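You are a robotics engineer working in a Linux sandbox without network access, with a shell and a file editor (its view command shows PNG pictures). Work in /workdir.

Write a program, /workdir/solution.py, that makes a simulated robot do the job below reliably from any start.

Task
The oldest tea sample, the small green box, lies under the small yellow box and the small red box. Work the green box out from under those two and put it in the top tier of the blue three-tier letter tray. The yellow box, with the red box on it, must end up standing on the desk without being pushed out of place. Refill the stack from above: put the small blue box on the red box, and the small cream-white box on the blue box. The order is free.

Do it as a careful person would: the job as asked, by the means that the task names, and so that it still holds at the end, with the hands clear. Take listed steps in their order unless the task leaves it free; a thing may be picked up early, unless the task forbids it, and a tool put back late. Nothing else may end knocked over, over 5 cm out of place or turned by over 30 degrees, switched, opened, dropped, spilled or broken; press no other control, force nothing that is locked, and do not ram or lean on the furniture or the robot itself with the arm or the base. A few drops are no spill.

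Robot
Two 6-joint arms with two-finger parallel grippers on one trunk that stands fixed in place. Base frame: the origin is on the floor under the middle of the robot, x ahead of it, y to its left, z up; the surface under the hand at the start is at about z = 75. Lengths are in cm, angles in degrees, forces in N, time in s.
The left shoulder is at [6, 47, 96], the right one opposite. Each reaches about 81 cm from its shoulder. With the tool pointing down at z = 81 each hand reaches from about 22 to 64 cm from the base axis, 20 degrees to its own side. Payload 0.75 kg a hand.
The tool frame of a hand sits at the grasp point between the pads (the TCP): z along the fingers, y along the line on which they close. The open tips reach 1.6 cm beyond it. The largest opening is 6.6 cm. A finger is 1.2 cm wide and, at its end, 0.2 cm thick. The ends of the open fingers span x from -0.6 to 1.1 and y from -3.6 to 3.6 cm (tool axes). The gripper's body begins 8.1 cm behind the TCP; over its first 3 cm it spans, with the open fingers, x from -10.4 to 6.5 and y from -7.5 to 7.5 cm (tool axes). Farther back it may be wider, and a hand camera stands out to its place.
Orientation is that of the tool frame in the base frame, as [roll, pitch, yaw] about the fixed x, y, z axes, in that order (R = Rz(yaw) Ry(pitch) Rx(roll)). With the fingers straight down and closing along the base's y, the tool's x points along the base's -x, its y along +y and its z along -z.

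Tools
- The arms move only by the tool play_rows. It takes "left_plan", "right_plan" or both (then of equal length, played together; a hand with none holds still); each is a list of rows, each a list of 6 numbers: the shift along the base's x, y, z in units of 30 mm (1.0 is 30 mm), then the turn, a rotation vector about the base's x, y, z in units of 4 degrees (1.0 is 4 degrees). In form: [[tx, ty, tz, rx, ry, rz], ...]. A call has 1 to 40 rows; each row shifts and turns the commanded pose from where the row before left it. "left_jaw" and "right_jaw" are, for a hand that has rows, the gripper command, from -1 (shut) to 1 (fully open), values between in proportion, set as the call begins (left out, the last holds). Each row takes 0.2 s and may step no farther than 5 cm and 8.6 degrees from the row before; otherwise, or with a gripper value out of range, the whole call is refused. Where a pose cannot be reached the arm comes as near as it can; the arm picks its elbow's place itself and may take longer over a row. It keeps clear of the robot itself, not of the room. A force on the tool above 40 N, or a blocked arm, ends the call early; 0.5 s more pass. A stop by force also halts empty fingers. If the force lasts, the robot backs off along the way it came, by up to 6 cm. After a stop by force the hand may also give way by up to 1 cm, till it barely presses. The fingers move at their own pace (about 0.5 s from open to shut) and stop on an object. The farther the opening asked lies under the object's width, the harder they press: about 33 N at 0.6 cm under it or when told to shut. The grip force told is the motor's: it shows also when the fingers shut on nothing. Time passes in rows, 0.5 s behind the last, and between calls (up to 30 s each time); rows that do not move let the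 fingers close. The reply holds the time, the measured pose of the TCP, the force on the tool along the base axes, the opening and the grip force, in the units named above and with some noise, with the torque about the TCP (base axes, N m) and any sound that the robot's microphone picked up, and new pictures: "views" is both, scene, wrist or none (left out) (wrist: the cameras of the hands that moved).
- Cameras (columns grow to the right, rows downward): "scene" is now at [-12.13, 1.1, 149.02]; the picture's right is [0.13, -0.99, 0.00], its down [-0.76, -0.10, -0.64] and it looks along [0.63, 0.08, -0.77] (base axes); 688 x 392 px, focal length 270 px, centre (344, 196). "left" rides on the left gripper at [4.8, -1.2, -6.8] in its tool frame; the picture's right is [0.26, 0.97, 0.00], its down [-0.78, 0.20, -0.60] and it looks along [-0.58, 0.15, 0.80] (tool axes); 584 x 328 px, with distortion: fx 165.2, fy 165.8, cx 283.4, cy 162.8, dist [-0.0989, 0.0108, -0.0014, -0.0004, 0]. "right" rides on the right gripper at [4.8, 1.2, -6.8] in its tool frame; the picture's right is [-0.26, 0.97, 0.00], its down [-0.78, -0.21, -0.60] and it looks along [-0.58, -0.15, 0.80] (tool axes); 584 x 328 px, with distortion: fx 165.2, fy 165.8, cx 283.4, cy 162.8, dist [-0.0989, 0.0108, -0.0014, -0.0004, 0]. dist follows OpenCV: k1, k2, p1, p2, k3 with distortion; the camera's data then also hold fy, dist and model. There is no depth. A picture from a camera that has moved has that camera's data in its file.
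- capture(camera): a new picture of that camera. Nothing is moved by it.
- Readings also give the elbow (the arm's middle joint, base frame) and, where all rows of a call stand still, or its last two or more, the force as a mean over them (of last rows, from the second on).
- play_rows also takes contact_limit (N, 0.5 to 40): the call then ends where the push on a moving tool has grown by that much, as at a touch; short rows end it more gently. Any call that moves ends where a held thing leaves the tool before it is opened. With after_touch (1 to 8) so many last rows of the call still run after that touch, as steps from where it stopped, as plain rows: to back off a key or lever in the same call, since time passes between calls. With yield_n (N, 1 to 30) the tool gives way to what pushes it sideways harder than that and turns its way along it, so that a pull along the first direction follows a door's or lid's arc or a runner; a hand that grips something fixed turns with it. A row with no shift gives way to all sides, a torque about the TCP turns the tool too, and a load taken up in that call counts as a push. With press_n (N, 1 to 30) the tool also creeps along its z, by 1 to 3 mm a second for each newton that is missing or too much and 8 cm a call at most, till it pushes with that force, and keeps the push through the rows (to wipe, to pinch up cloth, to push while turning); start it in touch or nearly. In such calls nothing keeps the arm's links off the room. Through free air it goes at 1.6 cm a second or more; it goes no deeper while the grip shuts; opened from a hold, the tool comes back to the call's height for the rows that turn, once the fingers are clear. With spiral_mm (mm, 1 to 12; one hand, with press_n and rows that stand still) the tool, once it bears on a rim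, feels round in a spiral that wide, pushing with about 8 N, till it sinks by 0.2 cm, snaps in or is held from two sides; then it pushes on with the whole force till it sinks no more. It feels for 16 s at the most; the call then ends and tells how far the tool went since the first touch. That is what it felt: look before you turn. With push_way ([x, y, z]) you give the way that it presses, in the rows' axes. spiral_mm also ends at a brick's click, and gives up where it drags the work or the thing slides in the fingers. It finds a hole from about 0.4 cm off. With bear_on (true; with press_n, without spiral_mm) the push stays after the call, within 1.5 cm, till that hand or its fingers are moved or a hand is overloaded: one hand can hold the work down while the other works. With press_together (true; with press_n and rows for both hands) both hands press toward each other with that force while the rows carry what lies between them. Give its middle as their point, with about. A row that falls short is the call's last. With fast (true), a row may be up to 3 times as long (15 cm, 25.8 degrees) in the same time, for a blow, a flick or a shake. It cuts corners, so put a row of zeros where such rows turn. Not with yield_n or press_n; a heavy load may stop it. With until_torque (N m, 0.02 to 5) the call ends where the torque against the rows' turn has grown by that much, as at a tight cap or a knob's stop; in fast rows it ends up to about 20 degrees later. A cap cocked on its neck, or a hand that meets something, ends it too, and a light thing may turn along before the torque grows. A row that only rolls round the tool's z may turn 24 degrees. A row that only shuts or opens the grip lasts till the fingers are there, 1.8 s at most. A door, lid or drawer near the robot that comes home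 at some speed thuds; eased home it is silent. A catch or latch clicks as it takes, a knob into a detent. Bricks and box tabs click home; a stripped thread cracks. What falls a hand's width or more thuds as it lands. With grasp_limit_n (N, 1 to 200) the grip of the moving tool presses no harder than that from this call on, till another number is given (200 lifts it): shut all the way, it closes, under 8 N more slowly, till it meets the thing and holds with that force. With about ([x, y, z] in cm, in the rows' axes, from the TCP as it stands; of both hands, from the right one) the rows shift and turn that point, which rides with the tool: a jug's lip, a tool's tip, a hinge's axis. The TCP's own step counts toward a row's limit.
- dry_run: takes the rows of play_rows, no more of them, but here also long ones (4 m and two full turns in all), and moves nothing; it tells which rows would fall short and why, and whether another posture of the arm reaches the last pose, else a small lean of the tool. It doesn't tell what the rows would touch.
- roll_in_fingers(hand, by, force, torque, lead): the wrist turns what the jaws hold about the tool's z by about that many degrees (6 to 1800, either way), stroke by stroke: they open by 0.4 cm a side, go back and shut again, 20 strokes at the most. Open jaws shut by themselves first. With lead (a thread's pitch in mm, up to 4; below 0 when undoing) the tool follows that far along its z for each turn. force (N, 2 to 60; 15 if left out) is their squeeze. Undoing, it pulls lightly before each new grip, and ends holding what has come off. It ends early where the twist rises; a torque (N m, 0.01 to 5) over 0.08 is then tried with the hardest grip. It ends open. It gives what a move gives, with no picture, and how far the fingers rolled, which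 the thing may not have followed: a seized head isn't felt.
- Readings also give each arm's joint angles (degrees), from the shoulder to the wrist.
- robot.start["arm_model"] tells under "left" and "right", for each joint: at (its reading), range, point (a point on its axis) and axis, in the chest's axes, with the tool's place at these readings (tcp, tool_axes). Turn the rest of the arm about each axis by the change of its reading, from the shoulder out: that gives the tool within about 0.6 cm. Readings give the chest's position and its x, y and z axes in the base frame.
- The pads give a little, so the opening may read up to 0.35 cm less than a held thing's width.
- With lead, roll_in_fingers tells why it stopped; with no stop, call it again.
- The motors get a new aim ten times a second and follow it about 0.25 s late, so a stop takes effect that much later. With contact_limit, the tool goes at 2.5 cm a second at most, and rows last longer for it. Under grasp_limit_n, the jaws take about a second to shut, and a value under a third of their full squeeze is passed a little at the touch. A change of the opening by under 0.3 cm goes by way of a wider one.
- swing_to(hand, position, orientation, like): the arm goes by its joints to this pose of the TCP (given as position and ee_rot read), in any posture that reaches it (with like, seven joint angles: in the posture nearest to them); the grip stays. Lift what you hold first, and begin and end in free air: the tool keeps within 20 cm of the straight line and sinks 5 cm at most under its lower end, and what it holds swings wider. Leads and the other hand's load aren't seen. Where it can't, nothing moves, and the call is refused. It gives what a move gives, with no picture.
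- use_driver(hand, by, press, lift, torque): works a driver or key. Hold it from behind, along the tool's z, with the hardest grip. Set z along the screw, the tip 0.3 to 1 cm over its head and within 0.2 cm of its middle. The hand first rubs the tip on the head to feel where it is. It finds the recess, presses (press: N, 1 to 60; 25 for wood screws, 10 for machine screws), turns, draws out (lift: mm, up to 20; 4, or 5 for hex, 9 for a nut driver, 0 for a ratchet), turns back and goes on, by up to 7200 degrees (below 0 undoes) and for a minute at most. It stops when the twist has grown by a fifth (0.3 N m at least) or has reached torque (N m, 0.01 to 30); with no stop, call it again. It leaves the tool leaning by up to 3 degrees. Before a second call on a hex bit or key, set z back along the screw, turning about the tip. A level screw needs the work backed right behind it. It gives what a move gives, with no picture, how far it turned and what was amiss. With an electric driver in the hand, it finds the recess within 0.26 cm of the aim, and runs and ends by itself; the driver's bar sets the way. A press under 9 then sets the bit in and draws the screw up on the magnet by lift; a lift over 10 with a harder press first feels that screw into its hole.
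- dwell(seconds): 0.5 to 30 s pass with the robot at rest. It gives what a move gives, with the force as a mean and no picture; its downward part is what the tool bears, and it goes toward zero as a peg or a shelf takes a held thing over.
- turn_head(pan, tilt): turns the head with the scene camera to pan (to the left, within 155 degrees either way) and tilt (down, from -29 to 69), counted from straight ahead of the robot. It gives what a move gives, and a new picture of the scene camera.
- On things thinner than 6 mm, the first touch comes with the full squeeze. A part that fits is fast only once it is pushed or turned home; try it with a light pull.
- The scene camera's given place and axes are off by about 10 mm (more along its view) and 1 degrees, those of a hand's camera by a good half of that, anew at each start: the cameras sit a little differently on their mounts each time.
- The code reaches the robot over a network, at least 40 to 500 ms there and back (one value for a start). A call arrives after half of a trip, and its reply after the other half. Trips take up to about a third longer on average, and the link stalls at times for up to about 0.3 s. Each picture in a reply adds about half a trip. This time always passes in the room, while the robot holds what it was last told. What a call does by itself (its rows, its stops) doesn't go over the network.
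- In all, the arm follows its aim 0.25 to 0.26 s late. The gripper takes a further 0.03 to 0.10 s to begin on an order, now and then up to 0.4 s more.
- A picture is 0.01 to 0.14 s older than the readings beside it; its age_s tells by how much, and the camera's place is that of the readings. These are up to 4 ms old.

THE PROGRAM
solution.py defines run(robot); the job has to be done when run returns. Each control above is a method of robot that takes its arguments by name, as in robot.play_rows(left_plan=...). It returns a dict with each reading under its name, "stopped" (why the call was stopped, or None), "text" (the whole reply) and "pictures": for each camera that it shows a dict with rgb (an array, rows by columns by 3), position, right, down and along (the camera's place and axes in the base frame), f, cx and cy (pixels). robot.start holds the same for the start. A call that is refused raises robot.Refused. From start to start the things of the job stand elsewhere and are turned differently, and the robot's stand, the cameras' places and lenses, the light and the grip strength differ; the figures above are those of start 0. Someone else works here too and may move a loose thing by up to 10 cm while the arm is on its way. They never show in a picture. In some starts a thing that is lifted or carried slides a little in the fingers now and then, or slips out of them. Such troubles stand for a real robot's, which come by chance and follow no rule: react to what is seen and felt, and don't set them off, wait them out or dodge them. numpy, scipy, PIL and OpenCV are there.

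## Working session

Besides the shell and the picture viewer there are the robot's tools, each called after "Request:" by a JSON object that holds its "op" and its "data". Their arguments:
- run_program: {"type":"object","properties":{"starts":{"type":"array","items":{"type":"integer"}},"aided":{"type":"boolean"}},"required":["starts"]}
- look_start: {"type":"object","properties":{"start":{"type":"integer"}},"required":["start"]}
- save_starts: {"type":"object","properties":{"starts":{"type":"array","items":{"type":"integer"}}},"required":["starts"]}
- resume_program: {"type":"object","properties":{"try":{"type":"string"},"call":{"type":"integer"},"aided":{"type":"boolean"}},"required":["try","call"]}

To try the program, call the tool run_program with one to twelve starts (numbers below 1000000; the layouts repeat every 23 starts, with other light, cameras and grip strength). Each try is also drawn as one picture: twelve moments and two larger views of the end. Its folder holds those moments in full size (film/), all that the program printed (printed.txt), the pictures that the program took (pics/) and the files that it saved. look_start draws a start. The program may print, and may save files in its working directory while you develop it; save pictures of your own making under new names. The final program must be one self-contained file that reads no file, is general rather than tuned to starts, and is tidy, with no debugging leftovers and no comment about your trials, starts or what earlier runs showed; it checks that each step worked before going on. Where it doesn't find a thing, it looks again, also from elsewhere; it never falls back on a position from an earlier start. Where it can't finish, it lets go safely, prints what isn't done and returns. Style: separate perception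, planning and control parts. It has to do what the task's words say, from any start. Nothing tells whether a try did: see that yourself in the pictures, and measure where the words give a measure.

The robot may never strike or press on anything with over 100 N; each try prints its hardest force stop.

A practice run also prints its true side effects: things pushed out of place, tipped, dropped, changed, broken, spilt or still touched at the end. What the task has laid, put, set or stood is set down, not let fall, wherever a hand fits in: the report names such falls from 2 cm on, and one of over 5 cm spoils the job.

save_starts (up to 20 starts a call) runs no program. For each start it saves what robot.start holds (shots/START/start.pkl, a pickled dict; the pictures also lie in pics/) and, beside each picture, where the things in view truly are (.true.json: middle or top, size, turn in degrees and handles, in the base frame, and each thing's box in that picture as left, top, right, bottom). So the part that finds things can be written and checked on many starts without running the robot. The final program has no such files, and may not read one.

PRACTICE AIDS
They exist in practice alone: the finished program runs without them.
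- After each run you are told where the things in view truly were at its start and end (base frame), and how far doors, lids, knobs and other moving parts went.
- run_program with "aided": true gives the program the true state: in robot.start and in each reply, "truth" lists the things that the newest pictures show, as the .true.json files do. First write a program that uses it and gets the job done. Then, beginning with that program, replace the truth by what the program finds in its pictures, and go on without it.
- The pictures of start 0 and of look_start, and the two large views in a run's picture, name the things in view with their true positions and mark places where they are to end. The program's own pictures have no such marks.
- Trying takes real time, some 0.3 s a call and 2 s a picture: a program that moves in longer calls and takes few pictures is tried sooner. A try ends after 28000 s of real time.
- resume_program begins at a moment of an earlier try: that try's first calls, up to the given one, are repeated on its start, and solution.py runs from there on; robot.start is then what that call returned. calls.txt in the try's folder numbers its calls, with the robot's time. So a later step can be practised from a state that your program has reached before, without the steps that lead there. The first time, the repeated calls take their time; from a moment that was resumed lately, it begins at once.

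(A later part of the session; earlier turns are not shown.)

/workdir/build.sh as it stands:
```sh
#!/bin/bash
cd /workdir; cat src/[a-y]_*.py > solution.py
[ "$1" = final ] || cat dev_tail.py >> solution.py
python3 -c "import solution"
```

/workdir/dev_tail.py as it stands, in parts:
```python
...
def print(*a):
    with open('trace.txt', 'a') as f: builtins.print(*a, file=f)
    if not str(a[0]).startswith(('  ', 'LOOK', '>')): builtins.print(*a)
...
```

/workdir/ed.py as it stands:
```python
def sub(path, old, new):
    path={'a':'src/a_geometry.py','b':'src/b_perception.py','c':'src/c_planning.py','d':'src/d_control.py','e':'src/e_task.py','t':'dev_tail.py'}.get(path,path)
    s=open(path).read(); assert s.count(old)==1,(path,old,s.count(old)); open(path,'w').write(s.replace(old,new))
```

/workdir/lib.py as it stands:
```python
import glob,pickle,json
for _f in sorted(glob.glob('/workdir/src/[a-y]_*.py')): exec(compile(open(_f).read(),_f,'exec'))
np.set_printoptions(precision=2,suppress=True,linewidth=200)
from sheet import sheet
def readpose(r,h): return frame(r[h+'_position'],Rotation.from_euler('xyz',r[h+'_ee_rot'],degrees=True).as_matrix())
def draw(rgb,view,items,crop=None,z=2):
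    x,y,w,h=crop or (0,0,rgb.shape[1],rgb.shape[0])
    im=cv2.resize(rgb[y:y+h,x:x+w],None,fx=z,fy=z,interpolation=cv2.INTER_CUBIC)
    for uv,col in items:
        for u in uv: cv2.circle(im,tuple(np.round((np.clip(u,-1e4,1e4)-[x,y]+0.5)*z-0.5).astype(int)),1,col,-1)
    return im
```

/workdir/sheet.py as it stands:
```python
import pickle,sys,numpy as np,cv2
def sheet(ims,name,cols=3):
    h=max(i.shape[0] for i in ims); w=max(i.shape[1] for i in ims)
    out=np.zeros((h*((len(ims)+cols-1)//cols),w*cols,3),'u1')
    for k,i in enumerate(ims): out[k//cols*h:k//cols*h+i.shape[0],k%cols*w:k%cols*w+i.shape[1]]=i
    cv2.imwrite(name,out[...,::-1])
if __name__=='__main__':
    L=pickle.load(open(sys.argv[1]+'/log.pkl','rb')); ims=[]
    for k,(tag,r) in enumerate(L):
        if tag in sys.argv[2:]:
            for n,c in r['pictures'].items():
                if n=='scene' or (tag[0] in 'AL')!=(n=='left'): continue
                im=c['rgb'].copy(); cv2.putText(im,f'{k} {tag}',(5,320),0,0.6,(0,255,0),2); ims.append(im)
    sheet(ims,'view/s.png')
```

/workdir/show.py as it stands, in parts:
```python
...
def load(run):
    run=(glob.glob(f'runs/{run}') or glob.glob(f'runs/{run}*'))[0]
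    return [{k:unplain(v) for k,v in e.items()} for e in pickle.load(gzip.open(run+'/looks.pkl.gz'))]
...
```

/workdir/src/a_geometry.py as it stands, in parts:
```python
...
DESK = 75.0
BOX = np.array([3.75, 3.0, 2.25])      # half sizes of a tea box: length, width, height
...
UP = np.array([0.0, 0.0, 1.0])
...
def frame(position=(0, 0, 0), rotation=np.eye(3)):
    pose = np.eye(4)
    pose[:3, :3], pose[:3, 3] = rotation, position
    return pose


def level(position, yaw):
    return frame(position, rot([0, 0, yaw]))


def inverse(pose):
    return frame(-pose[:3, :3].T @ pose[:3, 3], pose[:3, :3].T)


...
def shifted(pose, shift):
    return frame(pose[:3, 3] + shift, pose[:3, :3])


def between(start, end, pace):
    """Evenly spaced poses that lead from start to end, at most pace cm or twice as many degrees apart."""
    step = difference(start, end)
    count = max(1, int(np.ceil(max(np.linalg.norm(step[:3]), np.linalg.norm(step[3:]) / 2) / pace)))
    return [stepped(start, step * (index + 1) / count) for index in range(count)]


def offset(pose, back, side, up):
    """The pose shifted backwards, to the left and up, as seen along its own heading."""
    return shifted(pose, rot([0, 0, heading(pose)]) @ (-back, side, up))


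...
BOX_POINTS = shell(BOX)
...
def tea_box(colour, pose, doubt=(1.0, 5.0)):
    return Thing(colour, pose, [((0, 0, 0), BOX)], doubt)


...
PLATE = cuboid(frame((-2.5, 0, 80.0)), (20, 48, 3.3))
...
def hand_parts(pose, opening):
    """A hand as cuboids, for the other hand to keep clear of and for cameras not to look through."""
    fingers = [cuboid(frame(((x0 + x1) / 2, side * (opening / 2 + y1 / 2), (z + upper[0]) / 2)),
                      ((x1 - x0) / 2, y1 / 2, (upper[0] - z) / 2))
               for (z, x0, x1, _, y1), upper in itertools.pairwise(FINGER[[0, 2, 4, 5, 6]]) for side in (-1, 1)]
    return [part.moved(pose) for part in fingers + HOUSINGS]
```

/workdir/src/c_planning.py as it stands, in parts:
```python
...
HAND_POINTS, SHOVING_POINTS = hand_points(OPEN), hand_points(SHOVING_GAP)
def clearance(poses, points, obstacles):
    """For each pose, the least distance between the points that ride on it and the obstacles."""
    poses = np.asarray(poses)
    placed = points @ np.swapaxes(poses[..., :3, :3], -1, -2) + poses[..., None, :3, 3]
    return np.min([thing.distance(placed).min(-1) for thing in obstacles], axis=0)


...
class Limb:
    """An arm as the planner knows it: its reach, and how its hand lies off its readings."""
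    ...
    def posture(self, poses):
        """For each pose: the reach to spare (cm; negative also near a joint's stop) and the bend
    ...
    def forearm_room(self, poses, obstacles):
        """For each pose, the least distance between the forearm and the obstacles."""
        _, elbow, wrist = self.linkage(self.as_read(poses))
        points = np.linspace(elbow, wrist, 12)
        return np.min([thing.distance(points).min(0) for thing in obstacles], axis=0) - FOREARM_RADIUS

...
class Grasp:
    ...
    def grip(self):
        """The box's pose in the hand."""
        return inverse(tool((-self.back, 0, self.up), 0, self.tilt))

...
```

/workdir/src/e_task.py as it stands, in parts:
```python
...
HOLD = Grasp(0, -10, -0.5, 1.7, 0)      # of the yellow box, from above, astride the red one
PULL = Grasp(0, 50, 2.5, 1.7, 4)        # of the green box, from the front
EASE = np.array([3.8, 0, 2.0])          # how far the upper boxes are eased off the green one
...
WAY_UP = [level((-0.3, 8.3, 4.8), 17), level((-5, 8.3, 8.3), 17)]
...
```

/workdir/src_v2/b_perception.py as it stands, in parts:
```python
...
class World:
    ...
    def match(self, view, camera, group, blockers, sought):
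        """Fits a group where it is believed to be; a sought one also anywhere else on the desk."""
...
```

Request:
{"op": "run_program", "data": {"starts": [52,53,54,56,57,58,59,60,61,62,63,66]}}

```text
start 52: the program ran to its end; ended at 336 s after 152 calls; force stops 0; side effects: none; picture: runs/019_start52/film.png
truly, at the start (base frame, cm): tea sample box middle [32.0, 5.8, 77.2], turned -90.0 degrees; out-tray stack upper tier top [65.0, 2.5, 97.0], turned -90.0 degrees; tea sample box middle [36.7, -9.2, 77.2], turned -76.0 degrees; tea sample box middle [32.0, 5.8, 86.2], turned -90.0 degrees; tea sample box middle [25.9, -14.0, 77.2], turned 126.0 degrees; tea sample box middle [32.0, 5.8, 81.7], turned -90.0 degrees; tied bundle of flat boxes middle [42.5, 36.0, 82.5], turned -86.0 degrees; flat gift box middle [43.4, 34.5, 77.8], turned -94.0 degrees; flat gift box middle [42.4, 35.3, 76.2], turned -90.0 degrees; flat gift box middle [43.4, 36.1, 77.0], turned -87.0 degrees; red ledger middle [65.0, 3.0, 87.4], turned -90.0 degrees
truly, at the end (base frame, cm): tea sample box middle [59.1, -2.9, 99.2], turned -51.0 degrees; out-tray stack upper tier top [65.0, 2.5, 97.0], turned -90.0 degrees; tea sample box middle [32.0, 5.9, 86.2], turned -92.0 degrees; tea sample box middle [31.9, 5.9, 81.7], turned -90.0 degrees; tea sample box middle [31.9, 6.0, 90.7], turned 87.0 degrees; tied bundle of flat boxes middle [42.5, 36.0, 82.5], turned -86.0 degrees; flat gift box middle [43.4, 34.5, 77.8], turned -94.0 degrees; flat gift box middle [43.4, 36.1, 77.0], turned -87.0 degrees; flat gift box middle [42.4, 35.3, 76.2], turned -90.0 degrees; flat gift box middle [42.5, 35.6, 75.4], turned -90.0 degrees; tea sample box middle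 [31.8, 5.9, 77.2], turned -90.0 degrees
pair [-0.23  0.11] [-0.18  0.14]
the white box is not seen where it was

start 53: the program ran to its end; ended at 327 s after 138 calls; force stops 0; side effects: none; picture: runs/019_start53/film.png
truly, at the start (base frame, cm): tea sample box middle [32.0, 5.8, 77.2], turned -90.0 degrees; out-tray stack upper tier top [65.0, 2.5, 97.0], turned -90.0 degrees; tea sample box middle [44.0, 0.0, 77.2], turned 0.0 degrees; tea sample box middle [32.0, 5.8, 86.2], turned -90.0 degrees; tea sample box middle [23.3, -7.6, 77.2], turned 137.0 degrees; tea sample box middle [32.0, 5.8, 81.7], turned -90.0 degrees; tied bundle of flat boxes middle [42.5, 36.0, 82.5], turned -86.0 degrees; flat gift box middle [43.4, 34.5, 77.8], turned -94.0 degrees; flat gift box middle [42.4, 35.3, 76.2], turned -90.0 degrees; flat gift box middle [43.4, 36.1, 77.0], turned -87.0 degrees
truly, at the end (base frame, cm): tea sample box middle [61.9, -3.4, 99.2], turned -49.0 degrees; out-tray stack upper tier top [65.0, 2.5, 97.0], turned -90.0 degrees; tea sample box middle [32.2, 5.6, 86.2], turned -90.0 degrees; tea sample box middle [32.1, 5.6, 81.7], turned -89.0 degrees; tea sample box middle [32.0, 5.6, 90.7], turned -90.0 degrees; tied bundle of flat boxes middle [42.5, 36.0, 82.5], turned -86.0 degrees; flat gift box middle [43.4, 34.5, 77.8], turned -94.0 degrees; flat gift box middle [43.4, 36.1, 77.0], turned -87.0 degrees; flat gift box middle [42.4, 35.3, 76.2], turned -90.0 degrees; flat gift box middle [42.5, 35.6, 75.4], turned -90.0 degrees; tea sample box middle [32.0, 5.6, 77.2], turned -89.0 degrees
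pair [-0.03 -0.18] [-0.01 -0.16]

start 54: the program ran to its end; ended at 330 s after 152 calls; force stops 0; side effects: none; picture: runs/019_start54/film.png
truly, at the start (base frame, cm): tea sample box middle [32.0, 5.8, 77.2], turned -90.0 degrees; out-tray stack upper tier top [65.0, 2.5, 97.0], turned -90.0 degrees; tea sample box middle [35.7, -14.1, 77.2], turned -44.0 degrees; tea sample box middle [32.0, 5.8, 86.2], turned -90.0 degrees; tea sample box middle [23.9, -8.8, 77.2], turned -39.0 degrees; tea sample box middle [32.0, 5.8, 81.7], turned -90.0 degrees; tied bundle of flat boxes middle [42.5, 36.0, 82.5], turned -86.0 degrees; flat gift box middle [43.4, 34.6, 77.8], turned -94.0 degrees; red ledger middle [65.0, 3.0, 87.4], turned -90.0 degrees; flat gift box middle [42.4, 35.3, 76.2], turned -90.0 degrees; flat gift box middle [43.4, 36.1, 77.0], turned -87.0 degrees
truly, at the end (base frame, cm): tea sample box middle [60.6, -4.1, 99.2], turned -61.0 degrees; out-tray stack upper tier top [65.0, 2.5, 97.0], turned -90.0 degrees; tea sample box middle [31.9, 5.7, 86.2], turned -91.0 degrees; tea sample box middle [32.0, 5.8, 81.7], turned -91.0 degrees; tea sample box middle [31.7, 5.6, 90.7], turned 89.0 degrees; tied bundle of flat boxes middle [42.5, 36.0, 82.5], turned -86.0 degrees; flat gift box middle [43.4, 34.6, 77.8], turned -94.0 degrees; flat gift box middle [43.4, 36.1, 77.0], turned -87.0 degrees; flat gift box middle [42.4, 35.3, 76.2], turned -90.0 degrees; flat gift box middle [42.5, 35.6, 75.4], turned -90.0 degrees; tea sample box middle [32.0, 5.8, 77.2], turned -90.0 degrees
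pair [ 0.05 -0.12] [ 0.11 -0.1 ]

start 56: the program ran to its end; ended at 387 s after 170 calls; force stops 2, the hardest at 40 N; side effects: none; picture: runs/019_start56/film.png
truly, at the start (base frame, cm): tea sample box middle [32.0, 5.8, 77.2], turned -90.0 degrees; out-tray stack upper tier top [65.0, 2.5, 97.0], turned -90.0 degrees; tea sample box middle [40.6, -8.9, 77.2], turned -169.0 degrees; tea sample box middle [32.0, 5.8, 86.2], turned -90.0 degrees; tea sample box middle [23.5, -5.8, 77.2], turned 156.0 degrees; tea sample box middle [32.0, 5.8, 81.7], turned -90.0 degrees; tied bundle of flat boxes middle [42.5, 36.0, 82.5], turned -86.0 degrees; flat gift box middle [43.4, 34.5, 77.8], turned -94.0 degrees; red ledger middle [65.0, 3.0, 87.4], turned -90.0 degrees; flat gift box middle [42.4, 35.3, 76.2], turned -90.0 degrees
truly, at the end (base frame, cm): tea sample box middle [62.1, -3.6, 99.2], turned -60.0 degrees; out-tray stack upper tier top [65.0, 2.5, 97.0], turned -90.0 degrees; tea sample box middle [32.1, 5.8, 86.2], turned 90.0 degrees; tea sample box middle [32.1, 5.7, 81.7], turned -90.0 degrees; tea sample box middle [32.5, 5.7, 90.7], turned -90.0 degrees; tied bundle of flat boxes middle [42.5, 36.0, 82.5], turned -86.0 degrees; flat gift box middle [43.4, 34.5, 77.8], turned -94.0 degrees; flat gift box middle [43.4, 36.1, 77.0], turned -87.0 degrees; flat gift box middle [42.4, 35.3, 76.2], turned -90.0 degrees; flat gift box middle [42.5, 35.6, 75.4], turned -90.0 degrees; tea sample box middle [32.1, 5.7, 77.2], turned -90.0 degrees
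pair [ 0.34 -0.03] [ 0.29 -0.06]
the blue box is not seen where it was

start 57: the program ran to its end; ended at 345 s after 153 calls; force stops 0; side effects: none; picture: runs/019_start57/film.png
truly, at the start (base frame, cm): tea sample box middle [32.0, 5.8, 77.2], turned -90.0 degrees; out-tray stack upper tier top [65.0, 2.5, 97.0], turned -90.0 degrees; tea sample box middle [50.0, -18.1, 77.3], turned 72.0 degrees; tea sample box middle [32.0, 5.8, 86.2], turned -90.0 degrees; tea sample box middle [38.0, -3.6, 77.2], turned -22.0 degrees; tea sample box middle [32.0, 5.8, 81.7], turned -90.0 degrees; tied bundle of flat boxes middle [42.5, 36.0, 82.5], turned -86.0 degrees; red ledger middle [65.0, 3.0, 87.4], turned -90.0 degrees; flat gift box middle [43.4, 34.5, 77.8], turned -94.0 degrees; out-tray stack middle [65.0, 2.5, 88.3], turned -90.0 degrees
truly, at the end (base frame, cm): tea sample box middle [61.0, -4.6, 99.2], turned -71.0 degrees; out-tray stack upper tier top [65.0, 2.5, 97.0], turned -90.0 degrees; tea sample box middle [32.0, 5.5, 86.2], turned 88.0 degrees; tea sample box middle [32.1, 5.7, 81.7], turned -91.0 degrees; tea sample box middle [32.0, 5.5, 90.7], turned -94.0 degrees; tied bundle of flat boxes middle [42.5, 36.0, 82.5], turned -86.0 degrees; flat gift box middle [43.4, 34.5, 77.8], turned -94.0 degrees; flat gift box middle [43.4, 36.1, 77.0], turned -87.0 degrees; flat gift box middle [42.4, 35.3, 76.2], turned -90.0 degrees; flat gift box middle [42.5, 35.6, 75.4], turned -90.0 degrees; tea sample box middle [32.1, 5.7, 77.2], turned -91.0 degrees
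pair [ 0.   -0.05] [ 0.03 -0.03]

start 58: the program ran to its end; ended at 311 s after 144 calls; force stops 0; side effects: none; picture: runs/019_start58/film.png
truly, at the start (base frame, cm): tea sample box middle [32.0, 0.8, 77.2], turned -90.0 degrees; out-tray stack upper tier top [65.0, -2.5, 97.0], turned -90.0 degrees; tea sample box middle [41.6, -9.3, 77.2], turned -47.0 degrees; tea sample box middle [32.0, 0.8, 86.2], turned -90.0 degrees; tea sample box middle [24.3, -15.9, 77.2], turned 163.0 degrees; tea sample box middle [32.0, 0.8, 81.7], turned -90.0 degrees; tied bundle of flat boxes middle [42.5, 31.0, 82.5], turned -86.0 degrees; flat gift box middle [43.4, 29.5, 77.8], turned -94.0 degrees; flat gift box middle [42.4, 30.3, 76.2], turned -90.0 degrees; flat gift box middle [43.4, 31.1, 77.0], turned -87.0 degrees; flat gift box middle [42.5, 30.6, 75.4], turned -90.0 degrees; red ledger middle [65.0, -2.0, 87.4], turned -90.0 degrees; out-tray stack middle [65.0, -2.5, 88.3], turned -90.0 degrees
truly, at the end (base frame, cm): tea sample box middle [61.7, -9.3, 99.2], turned -90.0 degrees; out-tray stack upper tier top [65.0, -2.5, 97.0], turned -90.0 degrees; tea sample box middle [32.0, 0.8, 86.2], turned -91.0 degrees; tea sample box middle [31.9, 0.8, 81.7], turned -91.0 degrees; tea sample box middle [31.7, 0.7, 90.7], turned -93.0 degrees; tied bundle of flat boxes middle [42.5, 31.0, 82.5], turned -86.0 degrees; flat gift box middle [43.4, 29.5, 77.8], turned -94.0 degrees; flat gift box middle [43.4, 31.1, 77.0], turned -87.0 degrees; flat gift box middle [42.4, 30.3, 76.2], turned -90.0 degrees; flat gift box middle [42.5, 30.6, 75.4], turned -90.0 degrees; tea sample box middle [31.9, 0.9, 77.2], turned -91.0 degrees
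pair [ 0.01 -0.07] [ 0.01 -0.09]

start 59: the program ran to its end; ended at 304 s after 148 calls; force stops 0; side effects: none; picture: runs/019_start59/film.png
truly, at the start (base frame, cm): tea sample box middle [32.0, 5.8, 77.2], turned -90.0 degrees; out-tray stack upper tier top [65.0, 2.5, 97.0], turned -90.0 degrees; tea sample box middle [38.7, -10.8, 77.2], turned -142.0 degrees; tea sample box middle [32.0, 5.8, 86.2], turned -90.0 degrees; tea sample box middle [23.1, -17.8, 77.3], turned 47.0 degrees; tea sample box middle [32.0, 5.8, 81.7], turned -90.0 degrees; tied bundle of flat boxes middle [42.5, 36.0, 82.5], turned -86.0 degrees; red ledger middle [65.0, 3.0, 87.4], turned -90.0 degrees; out-tray stack middle [65.0, 2.5, 88.3], turned -90.0 degrees
truly, at the end (base frame, cm): tea sample box middle [61.9, -3.7, 99.2], turned -61.0 degrees; out-tray stack upper tier top [65.0, 2.5, 97.0], turned -90.0 degrees; tea sample box middle [32.3, 5.6, 86.2], turned -90.0 degrees; tea sample box middle [32.3, 5.5, 81.7], turned -89.0 degrees; tea sample box middle [32.2, 5.7, 90.7], turned -90.0 degrees; tied bundle of flat boxes middle [42.5, 36.0, 82.5], turned -86.0 degrees; flat gift box middle [43.4, 34.5, 77.8], turned -94.0 degrees; flat gift box middle [43.4, 36.1, 77.0], turned -87.0 degrees; flat gift box middle [42.4, 35.3, 76.2], turned -90.0 degrees; flat gift box middle [42.5, 35.6, 75.4], turned -90.0 degrees; tea sample box middle [32.2, 5.5, 77.2], turned -89.0 degrees
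pair [ 0.16 -0.22] [ 0.15 -0.21]

start 60: the program ran to its end; ended at 322 s after 151 calls; force stops 1, the hardest at 40 N; side effects: none; picture: runs/019_start60/film.png
truly, at the start (base frame, cm): tea sample box middle [32.0, 5.8, 77.2], turned -90.0 degrees; out-tray stack upper tier top [65.0, 2.5, 97.0], turned -90.0 degrees; tea sample box middle [41.2, -13.4, 77.2], turned -99.0 degrees; tea sample box middle [32.0, 5.8, 86.2], turned -90.0 degrees; tea sample box middle [23.2, -13.4, 77.2], turned 121.0 degrees; tea sample box middle [32.0, 5.8, 81.7], turned -90.0 degrees; tied bundle of flat boxes middle [42.5, 36.0, 82.5], turned -86.0 degrees; red ledger middle [65.0, 3.0, 87.4], turned -90.0 degrees
truly, at the end (base frame, cm): tea sample box middle [66.4, -0.6, 99.2], turned -49.0 degrees; out-tray stack upper tier top [65.0, 2.5, 97.0], turned -90.0 degrees; tea sample box middle [32.1, 5.6, 86.2], turned -91.0 degrees; tea sample box middle [32.0, 5.6, 81.7], turned -90.0 degrees; tea sample box middle [32.0, 5.5, 90.7], turned -91.0 degrees; tied bundle of flat boxes middle [42.5, 36.0, 82.5], turned -86.0 degrees; flat gift box middle [43.4, 34.5, 77.8], turned -94.0 degrees; flat gift box middle [43.4, 36.1, 77.0], turned -87.0 degrees; flat gift box middle [42.4, 35.3, 76.2], turned -90.0 degrees; flat gift box middle [42.5, 35.6, 75.4], turned -90.0 degrees; tea sample box middle [31.9, 5.6, 77.2], turned -90.0 degrees
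pair [-0.11 -0.39] [-0.09 -0.37]

start 61: the program ran to its end; ended at 335 s after 153 calls; force stops 0; side effects: none; picture: runs/019_start61/film.png
truly, at the start (base frame, cm): tea sample box middle [32.0, 5.8, 77.2], turned -90.0 degrees; out-tray stack upper tier top [65.0, 2.5, 97.0], turned -90.0 degrees; tea sample box middle [42.2, -5.7, 77.2], turned 171.0 degrees; tea sample box middle [32.0, 5.8, 86.2], turned -90.0 degrees; tea sample box middle [25.8, -13.1, 77.2], turned 36.0 degrees; tea sample box middle [32.0, 5.8, 81.7], turned -90.0 degrees; tied bundle of flat boxes middle [42.5, 36.0, 82.5], turned -86.0 degrees; red ledger middle [65.0, 3.0, 87.4], turned -90.0 degrees; out-tray stack middle [65.0, 2.5, 88.3], turned -90.0 degrees; flat gift box middle [43.4, 34.6, 77.8], turned -94.0 degrees; flat gift box middle [42.4, 35.3, 76.2], turned -90.0 degrees
truly, at the end (base frame, cm): tea sample box middle [62.2, -3.6, 99.2], turned -60.0 degrees; out-tray stack upper tier top [65.0, 2.5, 97.0], turned -90.0 degrees; tea sample box middle [31.9, 6.1, 86.2], turned 89.0 degrees; tea sample box middle [32.0, 5.7, 81.7], turned -91.0 degrees; tea sample box middle [32.0, 6.1, 90.7], turned 89.0 degrees; tied bundle of flat boxes middle [42.5, 36.0, 82.5], turned -86.0 degrees; flat gift box middle [43.4, 34.6, 77.8], turned -94.0 degrees; flat gift box middle [43.4, 36.1, 77.0], turned -87.0 degrees; flat gift box middle [42.4, 35.3, 76.2], turned -90.0 degrees; flat gift box middle [42.5, 35.6, 75.4], turned -90.0 degrees; tea sample box middle [31.9, 5.7, 77.2], turned -91.0 degrees
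pair [-0.07 -0.09] [-0.01 -0.04]
the white box is not seen where it was

start 62: the program ran to its end; ended at 281 s after 135 calls; force stops 0; side effects: none; picture: runs/019_start62/film.png
truly, at the start (base frame, cm): tea sample box middle [32.0, 5.8, 77.2], turned -90.0 degrees; out-tray stack upper tier top [65.0, 2.5, 97.0], turned -90.0 degrees; tea sample box middle [39.9, -10.5, 77.2], turned 149.0 degrees; tea sample box middle [32.0, 5.8, 86.2], turned -90.0 degrees; tea sample box middle [29.5, -14.9, 77.2], turned -105.0 degrees; tea sample box middle [32.0, 5.8, 81.7], turned -90.0 degrees; tied bundle of flat boxes middle [42.5, 36.0, 82.5], turned -86.0 degrees; red ledger middle [65.0, 3.0, 87.4], turned -90.0 degrees; out-tray stack middle [65.0, 2.5, 88.3], turned -90.0 degrees
truly, at the end (base frame, cm): tea sample box middle [61.1, -4.6, 99.2], turned -61.0 degrees; out-tray stack upper tier top [65.0, 2.5, 97.0], turned -90.0 degrees; tea sample box middle [32.0, 6.0, 86.2], turned 90.0 degrees; tea sample box middle [31.9, 5.9, 81.7], turned -91.0 degrees; tea sample box middle [32.0, 6.1, 90.7], turned 89.0 degrees; tied bundle of flat boxes middle [42.5, 36.0, 82.5], turned -86.0 degrees; flat gift box middle [43.4, 34.5, 77.8], turned -94.0 degrees; flat gift box middle [43.4, 36.1, 77.0], turned -87.0 degrees; flat gift box middle [42.4, 35.3, 76.2], turned -90.0 degrees; flat gift box middle [42.5, 35.6, 75.4], turned -90.0 degrees; tea sample box middle [31.9, 5.9, 77.2], turned -91.0 degrees
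pair [-0.21  0.02] [-0.06  0.06]

start 63: the program ran to its end; ended at 468 s after 190 calls; force stops 0; side effects: none; picture: runs/019_start63/film.png
truly, at the start (base frame, cm): tea sample box middle [32.0, 5.8, 77.2], turned -90.0 degrees; out-tray stack upper tier top [65.0, 2.5, 97.0], turned -90.0 degrees; tea sample box middle [46.8, -14.2, 77.2], turned -136.0 degrees; tea sample box middle [32.0, 5.8, 86.2], turned -90.0 degrees; tea sample box middle [29.8, -4.8, 77.2], turned 49.0 degrees; tea sample box middle [32.0, 5.8, 81.7], turned -90.0 degrees; tied bundle of flat boxes middle [42.5, 36.0, 82.5], turned -86.0 degrees; flat gift box middle [43.4, 34.6, 77.8], turned -94.0 degrees; red ledger middle [65.0, 3.0, 87.4], turned -90.0 degrees
truly, at the end (base frame, cm): tea sample box middle [61.8, -5.2, 99.2], turned -90.0 degrees; out-tray stack upper tier top [65.0, 2.5, 97.0], turned -90.0 degrees; tea sample box middle [32.0, 5.7, 86.2], turned -88.0 degrees; tea sample box middle [32.2, 5.7, 81.7], turned -88.0 degrees; tea sample box middle [32.1, 5.8, 90.7], turned -88.0 degrees; tied bundle of flat boxes middle [42.5, 36.0, 82.5], turned -86.0 degrees; flat gift box middle [43.4, 34.6, 77.8], turned -94.0 degrees; flat gift box middle [43.4, 36.1, 77.0], turned -87.0 degrees; flat gift box middle [42.4, 35.3, 76.2], turned -90.0 degrees; flat gift box middle [42.5, 35.6, 75.4], turned -90.0 degrees; tea sample box middle [32.2, 5.7, 77.2], turned -88.0 degrees
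pair [ 0.24 -0.13] [ 0.3 -0.1]
the white box is not seen where it was

start 66: the program ran to its end; ended at 365 s after 157 calls; force stops 0; side effects: none; picture: runs/019_start66/film.png
truly, at the start (base frame, cm): tea sample box middle [32.0, 5.8, 77.2], turned -90.0 degrees; out-tray stack upper tier top [65.0, 2.5, 97.0], turned -90.0 degrees; tea sample box middle [46.8, 3.0, 77.2], turned 124.0 degrees; tea sample box middle [32.0, 5.8, 86.2], turned -90.0 degrees; tea sample box middle [22.4, -3.1, 77.2], turned 6.0 degrees; tea sample box middle [32.0, 5.8, 81.7], turned -90.0 degrees; tied bundle of flat boxes middle [42.5, 36.0, 82.5], turned -86.0 degrees; flat gift box middle [43.4, 34.5, 77.8], turned -94.0 degrees; flat gift box middle [42.4, 35.3, 76.2], turned -90.0 degrees; flat gift box middle [43.4, 36.1, 77.0], turned -87.0 degrees; flat gift box middle [42.5, 35.6, 75.4], turned -90.0 degrees; red ledger middle [65.0, 3.0, 87.4], turned -90.0 degrees; out-tray stack middle [65.0, 2.5, 88.3], turned -90.0 degrees
truly, at the end (base frame, cm): tea sample box middle [63.0, -2.4, 99.2], turned -51.0 degrees; out-tray stack upper tier top [65.0, 2.5, 97.0], turned -90.0 degrees; tea sample box middle [32.2, 6.3, 86.2], turned 89.0 degrees; tea sample box middle [32.1, 5.9, 81.7], turned -90.0 degrees; tea sample box middle [32.2, 6.3, 90.7], turned 89.0 degrees; tied bundle of flat boxes middle [42.5, 36.0, 82.5], turned -86.0 degrees; flat gift box middle [43.4, 34.5, 77.8], turned -94.0 degrees; flat gift box middle [43.4, 36.1, 77.0], turned -87.0 degrees; flat gift box middle [42.4, 35.3, 76.2], turned -90.0 degrees; flat gift box middle [42.5, 35.6, 75.4], turned -90.0 degrees; tea sample box middle [32.1, 6.0,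 77.2], turned -90.0 degrees
pair [0.05 0.1 ] [0.08 0.12]
```

```bash
cd /workdir && cp -r src src_v6; for r in 56 60; do echo == $r; grep -n -B4 -A4 '!!' runs/019_start$r/trace.txt | cut -c1-200; done; grep -l '!!' runs/019*/trace.txt;  grep -E '^>|held|!!|singly' runs/019_start63/trace.txt | cut -c1-110 | tail -32
```

```text
== 56
93-  #71 t155 r n3 to (58.62 -4.80 106.11 az29.1 t50.3) miss [-0.12  0.31 -0.05] [-0.1  0.1 -0. ] F[-23. -20. -10.] w5.80  
94-  #72 t157 r n3 to (59.16 -4.60 104.53 az29.2 t47.3) miss [ 0.   -0.06 -0.16] [-0.1  0.1  0.1] F[-25. -20.  -9.] w5.80  
95-  #73 t158 r n3 to (59.70 -4.39 102.95 az29.2 t44.3) miss [-0.04 -0.03 -0.29] [-0.2 -0.   0.2] F[-26. -21.  -9.] w5.80  
96-  #74 t160 r n1 to (59.70 -4.39 102.95 az29.2 t44.3) miss [ 0.07  0.05 -0.15] [-0.  -0.  -0.2] F[-27. -22. -10.] w5.80  
97:  !! #75 stopped stopped in row 6 (right hand): the force on the tool passed its limit at 40 N (the readings are from after the stop); the commanded pose is now the measured one
98-  #76 t162 r n4 to (59.70 -4.39 101.55 az29.2 t44.3) miss [-0.07 -0.05  0.34] [-0.3  0.6  0.1] F[-20. -17.  -9.] w5.80  
99-  #78 jaw r 6.6 -> w6.60 moved [ 0.    0.    0.04  0.05 -0.09  0.  ] F[-9. -8. -4.] 0.0
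100:  !! #79 stopped stopped in row 4 (right hand): the force on the tool passed its limit at 40 N (the readings are from after the stop); the commanded pose is now the measured one
101-  #80 t169 r n6 to (59.16 -4.70 107.67 az29.2 t52.3) miss [ 0.32  0.2  -4.35] [-3.4  6.5 -0. ] F[-26. -21.  -9.] w6.60  
102-  #81 t171 r n5 to (59.16 -4.70 107.67 az29.2 t52.3) miss [ 0.28 -0.17 -0.05] [-0.4  0.2 -0.3] F[28. 23.  9.] w6.60  
103-> inspect right green
104-  #82 t173 r n3 to (56.81 -6.33 107.61 az28.9 t51.9) miss [-0.1   0.12  0.05] [ 0.2 -0.   0.2] F[20. 17.  5.] w6.60  
== 60
99-  #77 t166 r n1 to (64.10 -2.58 102.51 az41.4 t59.7) miss [-0.07  0.04 -0.15] [-0.2  0.2 -0.3] F[-8. -7.  1.] w5.82  
100-  #78 t168 r n4 to (64.10 -2.58 101.11 az41.4 t59.7) miss [-0.08  0.16  0.25] [ 0.1 -0.   0.5] F[9. 8. 9.] w5.82  
101-  #80 jaw r 6.6 -> w6.60 moved [ 0.   -0.13 -0.35 -0.18  0.39 -0.44] F[7. 5. 6.] 0.0
102-  #81 t173 r n7 to (63.88 -2.78 107.66 az41.4 t63.7) miss [ 0.21  0.31 -0.02] [ 0.4 -0.1  0.1] F[ 4.  4. -7.] w6.60  
103:  !! #82 stopped stopped in row 4 (right hand): the force on the tool passed its limit at 40 N (the readings are from after the stop); the commanded pose is now the measured one
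104-  #83 t176 r n1 to (63.88 -2.78 107.66 az41.4 t63.7) miss [-0.05  0.07 -0.71] [-0.6  0.6  0.3] F[2. 1. 1.] w6.60  
105-> inspect right green
106-  #84 t178 r n3 to (61.58 -4.70 106.95 az41.7 t62.9) miss [0.05 0.38 0.23] [ 0.5 -0.3  0.2] F[25. 19.  4.] w6.60  
107-LOOK 17 #85 [ 0.08 -0.32 -0.25  0.68 -0.63  0.04] tray[s1.00 n61 64.8 2.2 1] green[s1.00 n27 66.2 -0.8 42] cpu 0.3
runs/019_start56/trace.txt
runs/019_start60/trace.txt
runs/019_start63/trace.txt
   held green [-0.01  0.02 -0.05 -0.19 -0.63 -0.57]
   held green [ 0.03  0.02 -0.01 -0.43  0.06  0.04]
   held green [ 0.05 -0.02  0.07 -0.08  1.26 -0.18]
   held green [-0.08  0.02 -0.08  0.19 -1.78 -0.2 ]
> lower right 
> inspect right green
   singly ('green', array([61.69, -4.91]), -1)
> transfer blue 
> take right blue Grasp(flip=180, tilt=40, back=np.float64(0.5142300877492314), up=0.7, lean=20.0)
> put right 
   held blue [-0.08 -0.04  0.05 -0.01 -0.84 -0.09]
   held blue [ 0.   -0.    0.01 -0.07  0.01 -0.01]
   held blue [-0.   -0.01  0.01  0.25  0.04  0.14]
> lower right 
> inspect right blue
   singly ('blue', array([32.12,  6.08]), 2)
> transfer white 
> take right white Grasp(flip=0, tilt=40, back=np.float64(0.5142300877492314), up=0.7, lean=20.0)
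> TROUBLE take the white box is not seen where it was
> search 
> transfer white 
> shove white 
> transfer white 
> take right white Grasp(flip=0, tilt=50, back=np.float64(0.6128355544951825), up=0.7, lean=25.0)
> put right 
   held white [ 0.1  -0.04  0.15 -0.27  1.75  0.4 ]
   held white [ 0.03 -0.01 -0.03 -0.1   1.29 -0.05]
> lower right 
> inspect right white
   singly ('white', array([32.42,  5.51]), 3)
> check
> search 
```

```bash
cd /workdir && sed -n '78,100p' runs/019_start60/trace.txt | cut -c1-200; echo; sed -n '76,93p' runs/019_start56/trace.txt | cut -c1-200; grep '!!' runs/019_start63/trace.txt | cut -c1-250
```

```text
  #64 t129 l n4 to (31.75 5.23 89.25 az-0.1 t-9.6) miss [ 0.01 -0.01 -0.09] [0.5 0.3 0.1] F[-2.  3. -9.] w6.60  
> inspect left yellow
  #65 t132 l n5 to (31.76 -0.78 89.16 az0.0 t-9.9) miss [-0.06  0.17 -0.67] [ 0.2  0.  -0. ] F[-14.  23.  -3.] w6.60  
LOOK 13 #66 [-0.01 -0.26 -0.02  0.52 -0.44  0.36] tray[s0.96 n44 65.2 2.2 -0] white[s1.00 n22 23.3 -14.1 31] yellow[s0.81 n22 32.0 5.0 -0] cpu 0.7
   singly ('yellow', array([32.  ,  4.95]), 0) ('red', array([32.02,  4.98]), 0)
> deliver right
> put right 
  #67 t139 l n14 to (32.00 31.00 107.00 az-0.0 t0.0) miss [ 0.18 -0.41  0.87] [-0.6 -0.2 -0.1] F[12. -8.  6.] w6.60  
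  #68 t144 r n16 to (44.81 -7.36 110.73 az29.9 t50.1) miss [0.2  0.47 0.22] [0.6 1.1 0.2] F[ 1.  3. -6.] w5.82  
   held green [ 0.16 -0.05 -0.13 -0.01  4.73  0.27]
LOOK 14 #69 [ 0.13  0.18  1.03  2.54 -1.22  0.08] tray[s0.97 n77 65.1 2.0 1] cpu 0.2
  #70 t148 r n6 to (55.51 -9.85 110.57 az40.7 t54.9) miss [-0.27  0.    0.47] [0.4 0.3 0.4] F[11.  9.  6.] w5.82  
   held green [ 0.33  0.03  0.38  0.02  8.46 -0.11]
LOOK 15 #71 [-0.01  0.18  0.38  0.09 -1.35 -1.05] tray[s0.84 n78 65.1 1.8 2] cpu 0.2
  #72 t155 r n6 to (64.12 -3.06 107.67 az42.3 t63.3) miss [-0.03 -0.15 -0.13] [ 0.1 -0.3 -0.3] F[-26. -17.  -7.] w5.82  
   held green [ 0.01  0.01  0.03 -0.05  0.44 -0.01]
LOOK 16 #73 [ 0.15 -0.33 -0.11  0.38 -0.24  0.68] tray[s0.97 n29 65.0 2.1 1] cpu 0.2
> lower right 
  #74 t161 r n3 to (64.20 -3.23 105.80 az42.3 t62.6) miss [ 0.19 -0.33 -0.19] [-0.1  0.   0. ] F[5. 3. 7.] w5.82  
  #75 t162 r n3 to (64.15 -2.90 104.16 az41.8 t61.2) miss [ 0.08 -0.01  0.41] [ 0.6 -0.4 -0.1] F[-16. -12.  -2.] w5.82  
  #76 t164 r n4 to (64.10 -2.58 102.51 az41.4 t59.7) miss [-0.1   0.12  0.24] [-0.2 -0.4  0.2] F[-25. -19.  -5.] w5.82  
  #77 t166 r n1 to (64.10 -2.58 102.51 az41.4 t59.7) miss [-0.07  0.04 -0.15] [-0.2  0.2 -0.3] F[-8. -7.  1.] w5.82  
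  #78 t168 r n4 to (64.10 -2.58 101.11 az41.4 t59.7) miss [-0.08  0.16  0.25] [ 0.1 -0.   0.5] F[9. 8. 9.] w5.82  

LOOK 12 #61 [ 0.13 -0.11 -0.02  0.26 -0.05 -0.45] tray[s0.93 n51 65.2 2.4 -0] blue[s0.95 n17 40.5 -9.0 100] white[s1.00 n24 23.5 -5.8 66] cpu 0.9
  #62 t132 l n9 to (31.48 12.02 91.57 az-0.3 t-10.1) miss [-0.12 -0.03  0.49] [-0.7 -0.3 -0.6] F[ 1. -3.  6.] w6.60  
LOOK 13 #63 [ 0.33  0.32  0.36 -0.44  1.58  0.11] tray[s0.92 n44 64.7 2.4 -0] white[s0.96 n25 23.4 -5.9 66] yellow[s0.89 n16 32.3 5.8 1] cpu 1.0
   singly ('yellow', array([32.29,  5.84]), 1) ('red', array([32.24,  5.81]), 0)
> deliver right
> put right 
  #64 t139 l n10 to (32.00 31.00 107.00 az-0.0 t0.0) miss [ 0.18 -0.39  0.78] [-1.  -0.3  0.1] F[12. -8.  5.] w6.60  
  #65 t144 r n16 to (44.17 -7.10 110.73 az29.7 t50.0) miss [-0.04  0.59  0.07] [0.1 1.2 0. ] F[ 0.  2. -7.] w5.80  
   held green [-0.11 -0.03  0.2   0.14  2.33  0.07]
LOOK 14 #66 [-0.08 -0.19  0.27 -1.37 -0.52 -1.49] tray[s0.98 n94 64.8 2.6 0] cpu 0.2
  #67 t149 r n6 to (54.99 -7.37 110.66 az30.3 t52.3) miss [-0.01 -0.12  0.19] [0.6 0.  0.2] F[14. 13.  7.] w5.80  
   held green [-0.   -0.    0.02 -0.31 -0.03 -0.2 ]
LOOK 15 #68 [ 0.58 -0.03 -0.4   0.17  0.07 -0.64] tray[s0.89 n41 64.1 2.6 -1] cpu 0.2
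  #69 t152 r n3 to (58.47 -4.69 107.67 az28.7 t52.3) miss [ 0.17 -0.32  0.01] [ 0.3 -0.4 -0.2] F[-20. -19.  -9.] w5.80  
   held green [ 0.01 -0.01 -0.02 -0.14  0.02  0.01]
LOOK 16 #70 [-0.56 -0.01 -0.   -0.42 -0.78  0.5 ] tray[s0.95 n51 64.7 2.6 -0] cpu 0.2
> lower right 
  #71 t155 r n3 to (58.62 -4.80 106.11 az29.1 t50.3) miss [-0.12  0.31 -0.05] [-0.1  0.1 -0. ] F[-23. -20. -10.] w5.80  
  !! #59 left hand ou row 1 (row 1: the arm would meet the other arm; short by 1.0 cm and 1.0 degrees)
```

```bash
cd /workdir && grep -n -B12 -A10 '!!' runs/019_start63/trace.txt | cut -c1-170; python3 - <<'E'
import pickle
C=pickle.load(open('/workdir/runs/019_start63/calls.pkl','rb'))
print(C[59][2]['text'][:1500])
E
```

```text
61-  #50 t114 r n1 to (24.79 13.77 87.27 az16.2 t50.3) miss [ 0.04 -0.01  0.08] [-0.   0.1 -0.2] F[ 1. -2. -6.] w5.82  
62-> restore
63-   held yellow [ 0.   -0.   -0.01  0.1  -0.04  0.19]
64-LOOK 11 #51 [0. 0. 0. 0. 0. 0.]  cpu 0.1
65-  #52 t122 l n10 to (32.51 6.16 81.80 az1.0 t-8.9) miss [-0.03  0.2   0.06] [ 0.3 -0.   0.2] F[ 3. -3.  5.] w5.82  
66-  #53 t124 l n1 to (32.51 6.16 81.80 az1.0 t-8.9) miss [ 0.01 -0.    0.01] [ 0.   0.1 -0.2] F[-11.  16.   2.] w5.82  
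67-> lower left 
68-  #54 t126 l n2 to (32.51 6.16 80.81 az0.9 t-8.9) miss [-0.07  0.03 -0.09] [0.  0.1 0. ] F[ 2. -3.  5.] w5.82  
69-  #55 t127 l n2 to (32.51 6.16 79.80 az1.0 t-8.9) miss [ 0.   -0.02  0.04] [ 0.   0.1 -0.1] F[ 1. -1.  5.] w5.82  
70-  #56 t129 l n4 to (32.51 6.16 78.40 az1.0 t-8.9) miss [ 0.13 -0.18  1.01] [-0.4 -0.2 -0.2] F[-0.  1. 16.] w5.82  
71-  #58 jaw l 6.6 -> w6.60 moved [-0.14  0.23 -0.24  0.5   0.2   0.35] F[ 3. -3.  3.] 0.1
72-> withdraw left
73:  !! #59 left hand ou row 1 (row 1: the arm would meet the other arm; short by 1.0 cm and 1.0 degrees)
74-  #60 t135 l n4 to (32.20 6.19 82.68 az1.2 t-8.8) miss [ 0.27  0.09 -3.58] [ 0.1 -0.1 -0. ] F[ 5. -8. -1.] w6.60  
75-  #61 t138 l n4 to (32.17 6.27 82.60 az1.2 t-8.7) miss [ 0.11 -0.16 -0.01] [-0.3 -0.1 -0.1] F[-1.  2. -9.] w6.60  
76-  #62 t140 l n4 to (31.98 6.10 86.09 az1.1 t-8.6) miss [ 0.02  0.13 -0.26] [ 0.2  0.2 -0. ] F[-0.  1. -9.] w6.60  
77-> inspect left yellow
78-  #63 t143 l n6 to (29.12 0.17 88.83 az1.1 t-8.8) miss [-0.03  0.1  -0.25] [0.7 0.1 0.2] F[ 2. -3.  6.] w6.60  
79-LOOK 12 #64 [-0.06 -0.01 -0.06  0.62  0.03 -0.55] tray[s0.92 n55 65.1 2.5 -0] white[s1.00 n19 29.7 -4.5 139] yellow[s0.62 n31 32.2 6.1 1] cpu 0.6
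80-   singly ('yellow', array([32.22,  6.06]), 1) ('red', array([32.27,  6.1 ]), 1)
81-> deliver right
82-> put right 
83-  #65 t151 l n16 to (32.00 31.00 107.00 az-0.0 t0.0) miss [ 0.16 -0.63  1.08] [-1.4 -0.2 -0.8] F[11. -9.  5.] w6.60  
time_s: 133.8
left_position: [32.83, 6.17, 78.86]
left_ee_rot: [176.4, -5.8, -179.3]
left_wrist_force: [5.9, -8.3, -1.1]
left_ft_torque: [0.25, 0.15, -0.01]
left_width: 6.6
left_gripper_force: 0.0
left_joint angles: [55.5, 43.6, 0.0, 76.3, 3.1, 66.4, 54.6]
left_elbow: [20.09, 26.41, 113.61]
left hand out of reach, approached as far as the arm can: row 1 (row 1: the arm would meet the other arm; short by 1.0 cm and 1.0 degrees)
right_position: [25.44, 12.36, 87.39]
right_ee_rot: [179.0, 48.0, -167.2]
right_wrist_force: [0.2, 5.5, -3.5]
right_ft_torque: [0.06, -0.01, 0.1]
right_width: 5.82
right_gripper_force: 13.0
right_joint angles: [84.8, 52.1, 0.0, 55.4, -51.2, 64.2, 91.6]
right_elbow: [8.5, -19.82, 109.69]
left joints allow a turn about the tool's z of: [220.0, -120.0]
chest position: [-0.0, 0.01, 96.02]
chest axes: [[1.0, 0.0, 0.0], [0.0, 1.0, 0.0], [0.0, 0.0, 1.0]]
head pan, tilt: [0.0, 52.0]
```

```bash
cd /workdir && cat > t_tmp.py <<'E'
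from lib import *
for y0 in (0.8,5.8):
  home=level((32,y0,DESK+BOX[2]),0); aloft=home@frame(2*BOX[2]*UP+EASE)
  Hs=[p@inverse(HOLD.grip()) for p in [aloft]+between(aloft,shifted(home,3*UP),1)+between(shifted(home,3*UP),home,1)]
  Hs+=[offset(Hs[-1],0.085*d,0,d) for d in range(1,11)]
  for st in ((-5,8.3,8.3,17),(-6.5,8.3,8.3,17),(-8,8.3,9.5,17),(-8,8.3,10.5,17),(-8,10,9.5,22),(-9,9,11,20)):
    G=home@level(st[:3],st[3]); P=G@inverse(PULL.grip())
    parts=hand_parts(P,5.8); R=Limb('right'); Lf=Limb('left')
    path=np.array(between(home@WAY_UP[0],G,0.5)); PP=path@inverse(PULL.grip()); hp=hand_parts(Hs[0],5.8)+[tea_box('y',aloft),tea_box('r',shifted(aloft,4.5*UP))]
    print(y0,st,'hand-hand %.1f hand-green %.1f plate %.1f fore %.1f %.1f spare %.1f bend %.0f | way %.1f %.1f'%(clearance(Hs,HAND_POINTS,parts).min(),clearance(Hs,HAND_POINTS,[tea_box('g',G)]).min(),clearance([P],HAND_POINTS,[PLATE])[0],
      Lf.forearm_room(Hs,parts).min(),R.forearm_room([P],[PLATE])[0],*[x[0] for x in R.posture([P])],clearance(path,BOX_POINTS,hp).min(),clearance(PP,HAND_POINTS,hp).min()))
E
python3 t_tmp.py
```

```text
0.8 (-5, 8.3, 8.3, 17) hand-hand 1.3 hand-green 0.3 plate 4.3 fore 3.8 13.8 spare 8.4 bend 57 | way 1.7 1.5
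0.8 (-6.5, 8.3, 8.3, 17) hand-hand 2.6 hand-green 0.7 plate 3.9 fore 5.0 13.8 spare 8.5 bend 58 | way 1.8 1.5
0.8 (-8, 8.3, 9.5, 17) hand-hand 3.9 hand-green 1.6 plate 4.6 fore 5.8 15.0 spare 8.4 bend 60 | way 1.8 1.5
0.8 (-8, 8.3, 10.5, 17) hand-hand 3.8 hand-green 1.5 plate 5.6 fore 5.5 16.0 spare 8.3 bend 61 | way 1.7 1.5
0.8 (-8, 10, 9.5, 22) hand-hand 4.1 hand-green 3.1 plate 4.5 fore 5.4 15.0 spare 8.2 bend 56 | way 1.9 1.6
0.8 (-9, 9, 11, 20) hand-hand 4.7 hand-green 2.8 plate 5.5 fore 6.1 16.5 spare 8.4 bend 59 | way 1.8 1.5
5.8 (-5, 8.3, 8.3, 17) hand-hand 1.3 hand-green 0.3 plate 4.3 fore 4.2 13.8 spare 3.4 bend 63 | way 1.7 1.5
5.8 (-6.5, 8.3, 8.3, 17) hand-hand 2.6 hand-green 0.7 plate 3.9 fore 5.4 13.8 spare 3.5 bend 64 | way 1.8 1.5
5.8 (-8, 8.3, 9.5, 17) hand-hand 3.9 hand-green 1.6 plate 4.6 fore 6.2 15.0 spare 3.5 bend 66 | way 1.8 1.5
5.8 (-8, 8.3, 10.5, 17) hand-hand 3.8 hand-green 1.5 plate 5.6 fore 5.8 16.0 spare 3.3 bend 66 | way 1.7 1.5
5.8 (-8, 10, 9.5, 22) hand-hand 4.1 hand-green 3.1 plate 4.5 fore 5.7 15.0 spare 3.2 bend 62 | way 1.9 1.6
5.8 (-9, 9, 11, 20) hand-hand 4.7 hand-green 2.8 plate 5.5 fore 6.3 16.5 spare 3.5 bend 65 | way 1.8 1.5
```

```bash
cd /workdir && python3 - <<'E'
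from ed import sub
sub('e','level((-5, 8.3, 8.3), 17)]','level((-8.5, 10, 10), 22)]')
E
./build.sh; python3 - <<'E'
import glob,re,numpy as np
for r in sorted(glob.glob('/workdir/runs/01[2-9]*')):
    try: L=open(r+'/trace.txt').read().splitlines()
    except: continue
    out=[]; ph=''; k={}
    for l in L:
        if l.startswith('> ') and not 'TROUBLE' in l: ph=l.split()[1]
        m=re.match(r'\s+held (\w+) \[(.*)\]',l)
        if 'jaw' in l and '0.0 ->' in l: k={**k,l.split()[2]:0}
        if m:
            d=np.array(m.group(2).split(),float); c=m.group(1)
            k[c]=k.get(c,0)+1
            if np.linalg.norm(d[:3])>0.35 or abs(d[4])>4: out.append('%s%d/%s(%.1f %.1f %.0f°)'%(c[0],k[c],ph,d[0],d[2],d[4]))
    if out and len(out)<12: print(r[-11:],*out)
E
```

```text
/012_start2 w1/put(0.2 -0.6 -11°) w2/put(-0.1 0.6 11°)
012_start20 w1/put(-0.3 0.3 -0°) w2/put(-0.0 -0.4 -4°)
/012_start4 w1/put(0.0 0.4 1°) w2/put(0.2 0.3 1°)
013_start24 g1/put(0.0 0.5 3°)
013_start28 g1/put(-0.0 -0.4 0°) w1/put(0.3 -0.5 -12°) w2/put(-0.1 0.9 12°)
013_start29 g1/put(-0.3 0.2 0°)
013_start30 g2/put(0.2 0.2 5°)
013_start31 w1/put(-0.2 0.2 -1°)
013_start32 g3/put(0.2 -0.4 5°) b1/put(-0.1 0.7 0°) b2/put(-0.0 0.5 2°) w1/put(0.1 0.2 -4°) w2/put(0.1 0.2 9°)
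013_start33 g1/put(-0.2 0.4 1°)
013_start34 g1/put(-0.1 0.4 3°) b1/put(0.2 0.3 7°) w1/put(0.1 0.3 6°)
014_start24 y4/restore(-0.5 0.1 -11°)
014_start29 y2/restore(-0.1 0.1 -7°)
014_start36 g1/put(0.1 -0.1 5°) g2/put(0.3 0.3 6°) b2/put(-0.1 0.1 -4°) w2/put(0.3 0.1 -12°)
015_start38 w1/put(0.3 0.6 -1°)
016_start43 g1/put(0.3 0.1 12°)
016_start44 y1/restore(-0.7 1.0 -2°) g1/put(0.1 0.0 5°)
017_start43 g1/put(0.0 0.1 4°) b1/put(0.2 0.6 0°)
017_start44 w1/put(0.1 0.4 2°)
017_start45 g1/put(0.1 0.1 5°)
017_start51 g1/put(2.4 0.3 -22°) g3/put(-0.5 -2.5 18°) g5/put(-1.7 -1.8 8°) g6/put(-0.3 -0.2 -2°) g8/put(-0.3 -1.0 -6°) g9/put(3.0 1.7 -2°) g12/put(-1.1 -1.5 -4°) g20/put(0.1 0.3 1°) g23/put(0.5 0.5 -3°)
018_start49 y1/pull(-0.1 1.5 3°) y3/pull(-0.1 0.5 1°) g3/put(0.2 0.2 5°) w1/put(0.1 -0.4 -39°) w2/put(0.6 1.5 82°) w3/put(0.5 -0.2 -20°) w4/put(-0.1 0.7 19°)
018_start51 b1/put(0.0 0.4 8°) w1/put(0.2 0.5 1°)
019_start53 b1/put(0.7 1.2 -6°)
019_start57 y1/pull(-0.2 0.7 1°) b1/put(0.7 0.7 -2°) w2/put(0.2 0.3 -2°)
019_start60 g1/put(0.2 -0.1 5°) g2/put(0.3 0.4 8°)
019_start61 g1/put(0.1 0.1 4°)
019_start63 g1/put(0.4 0.3 12°)
019_start66 g1/put(0.1 0.3 6°) b1/put(0.1 0.5 -8°) w1/put(0.3 1.4 3°) w3/put(0.1 0.4 1°)
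```

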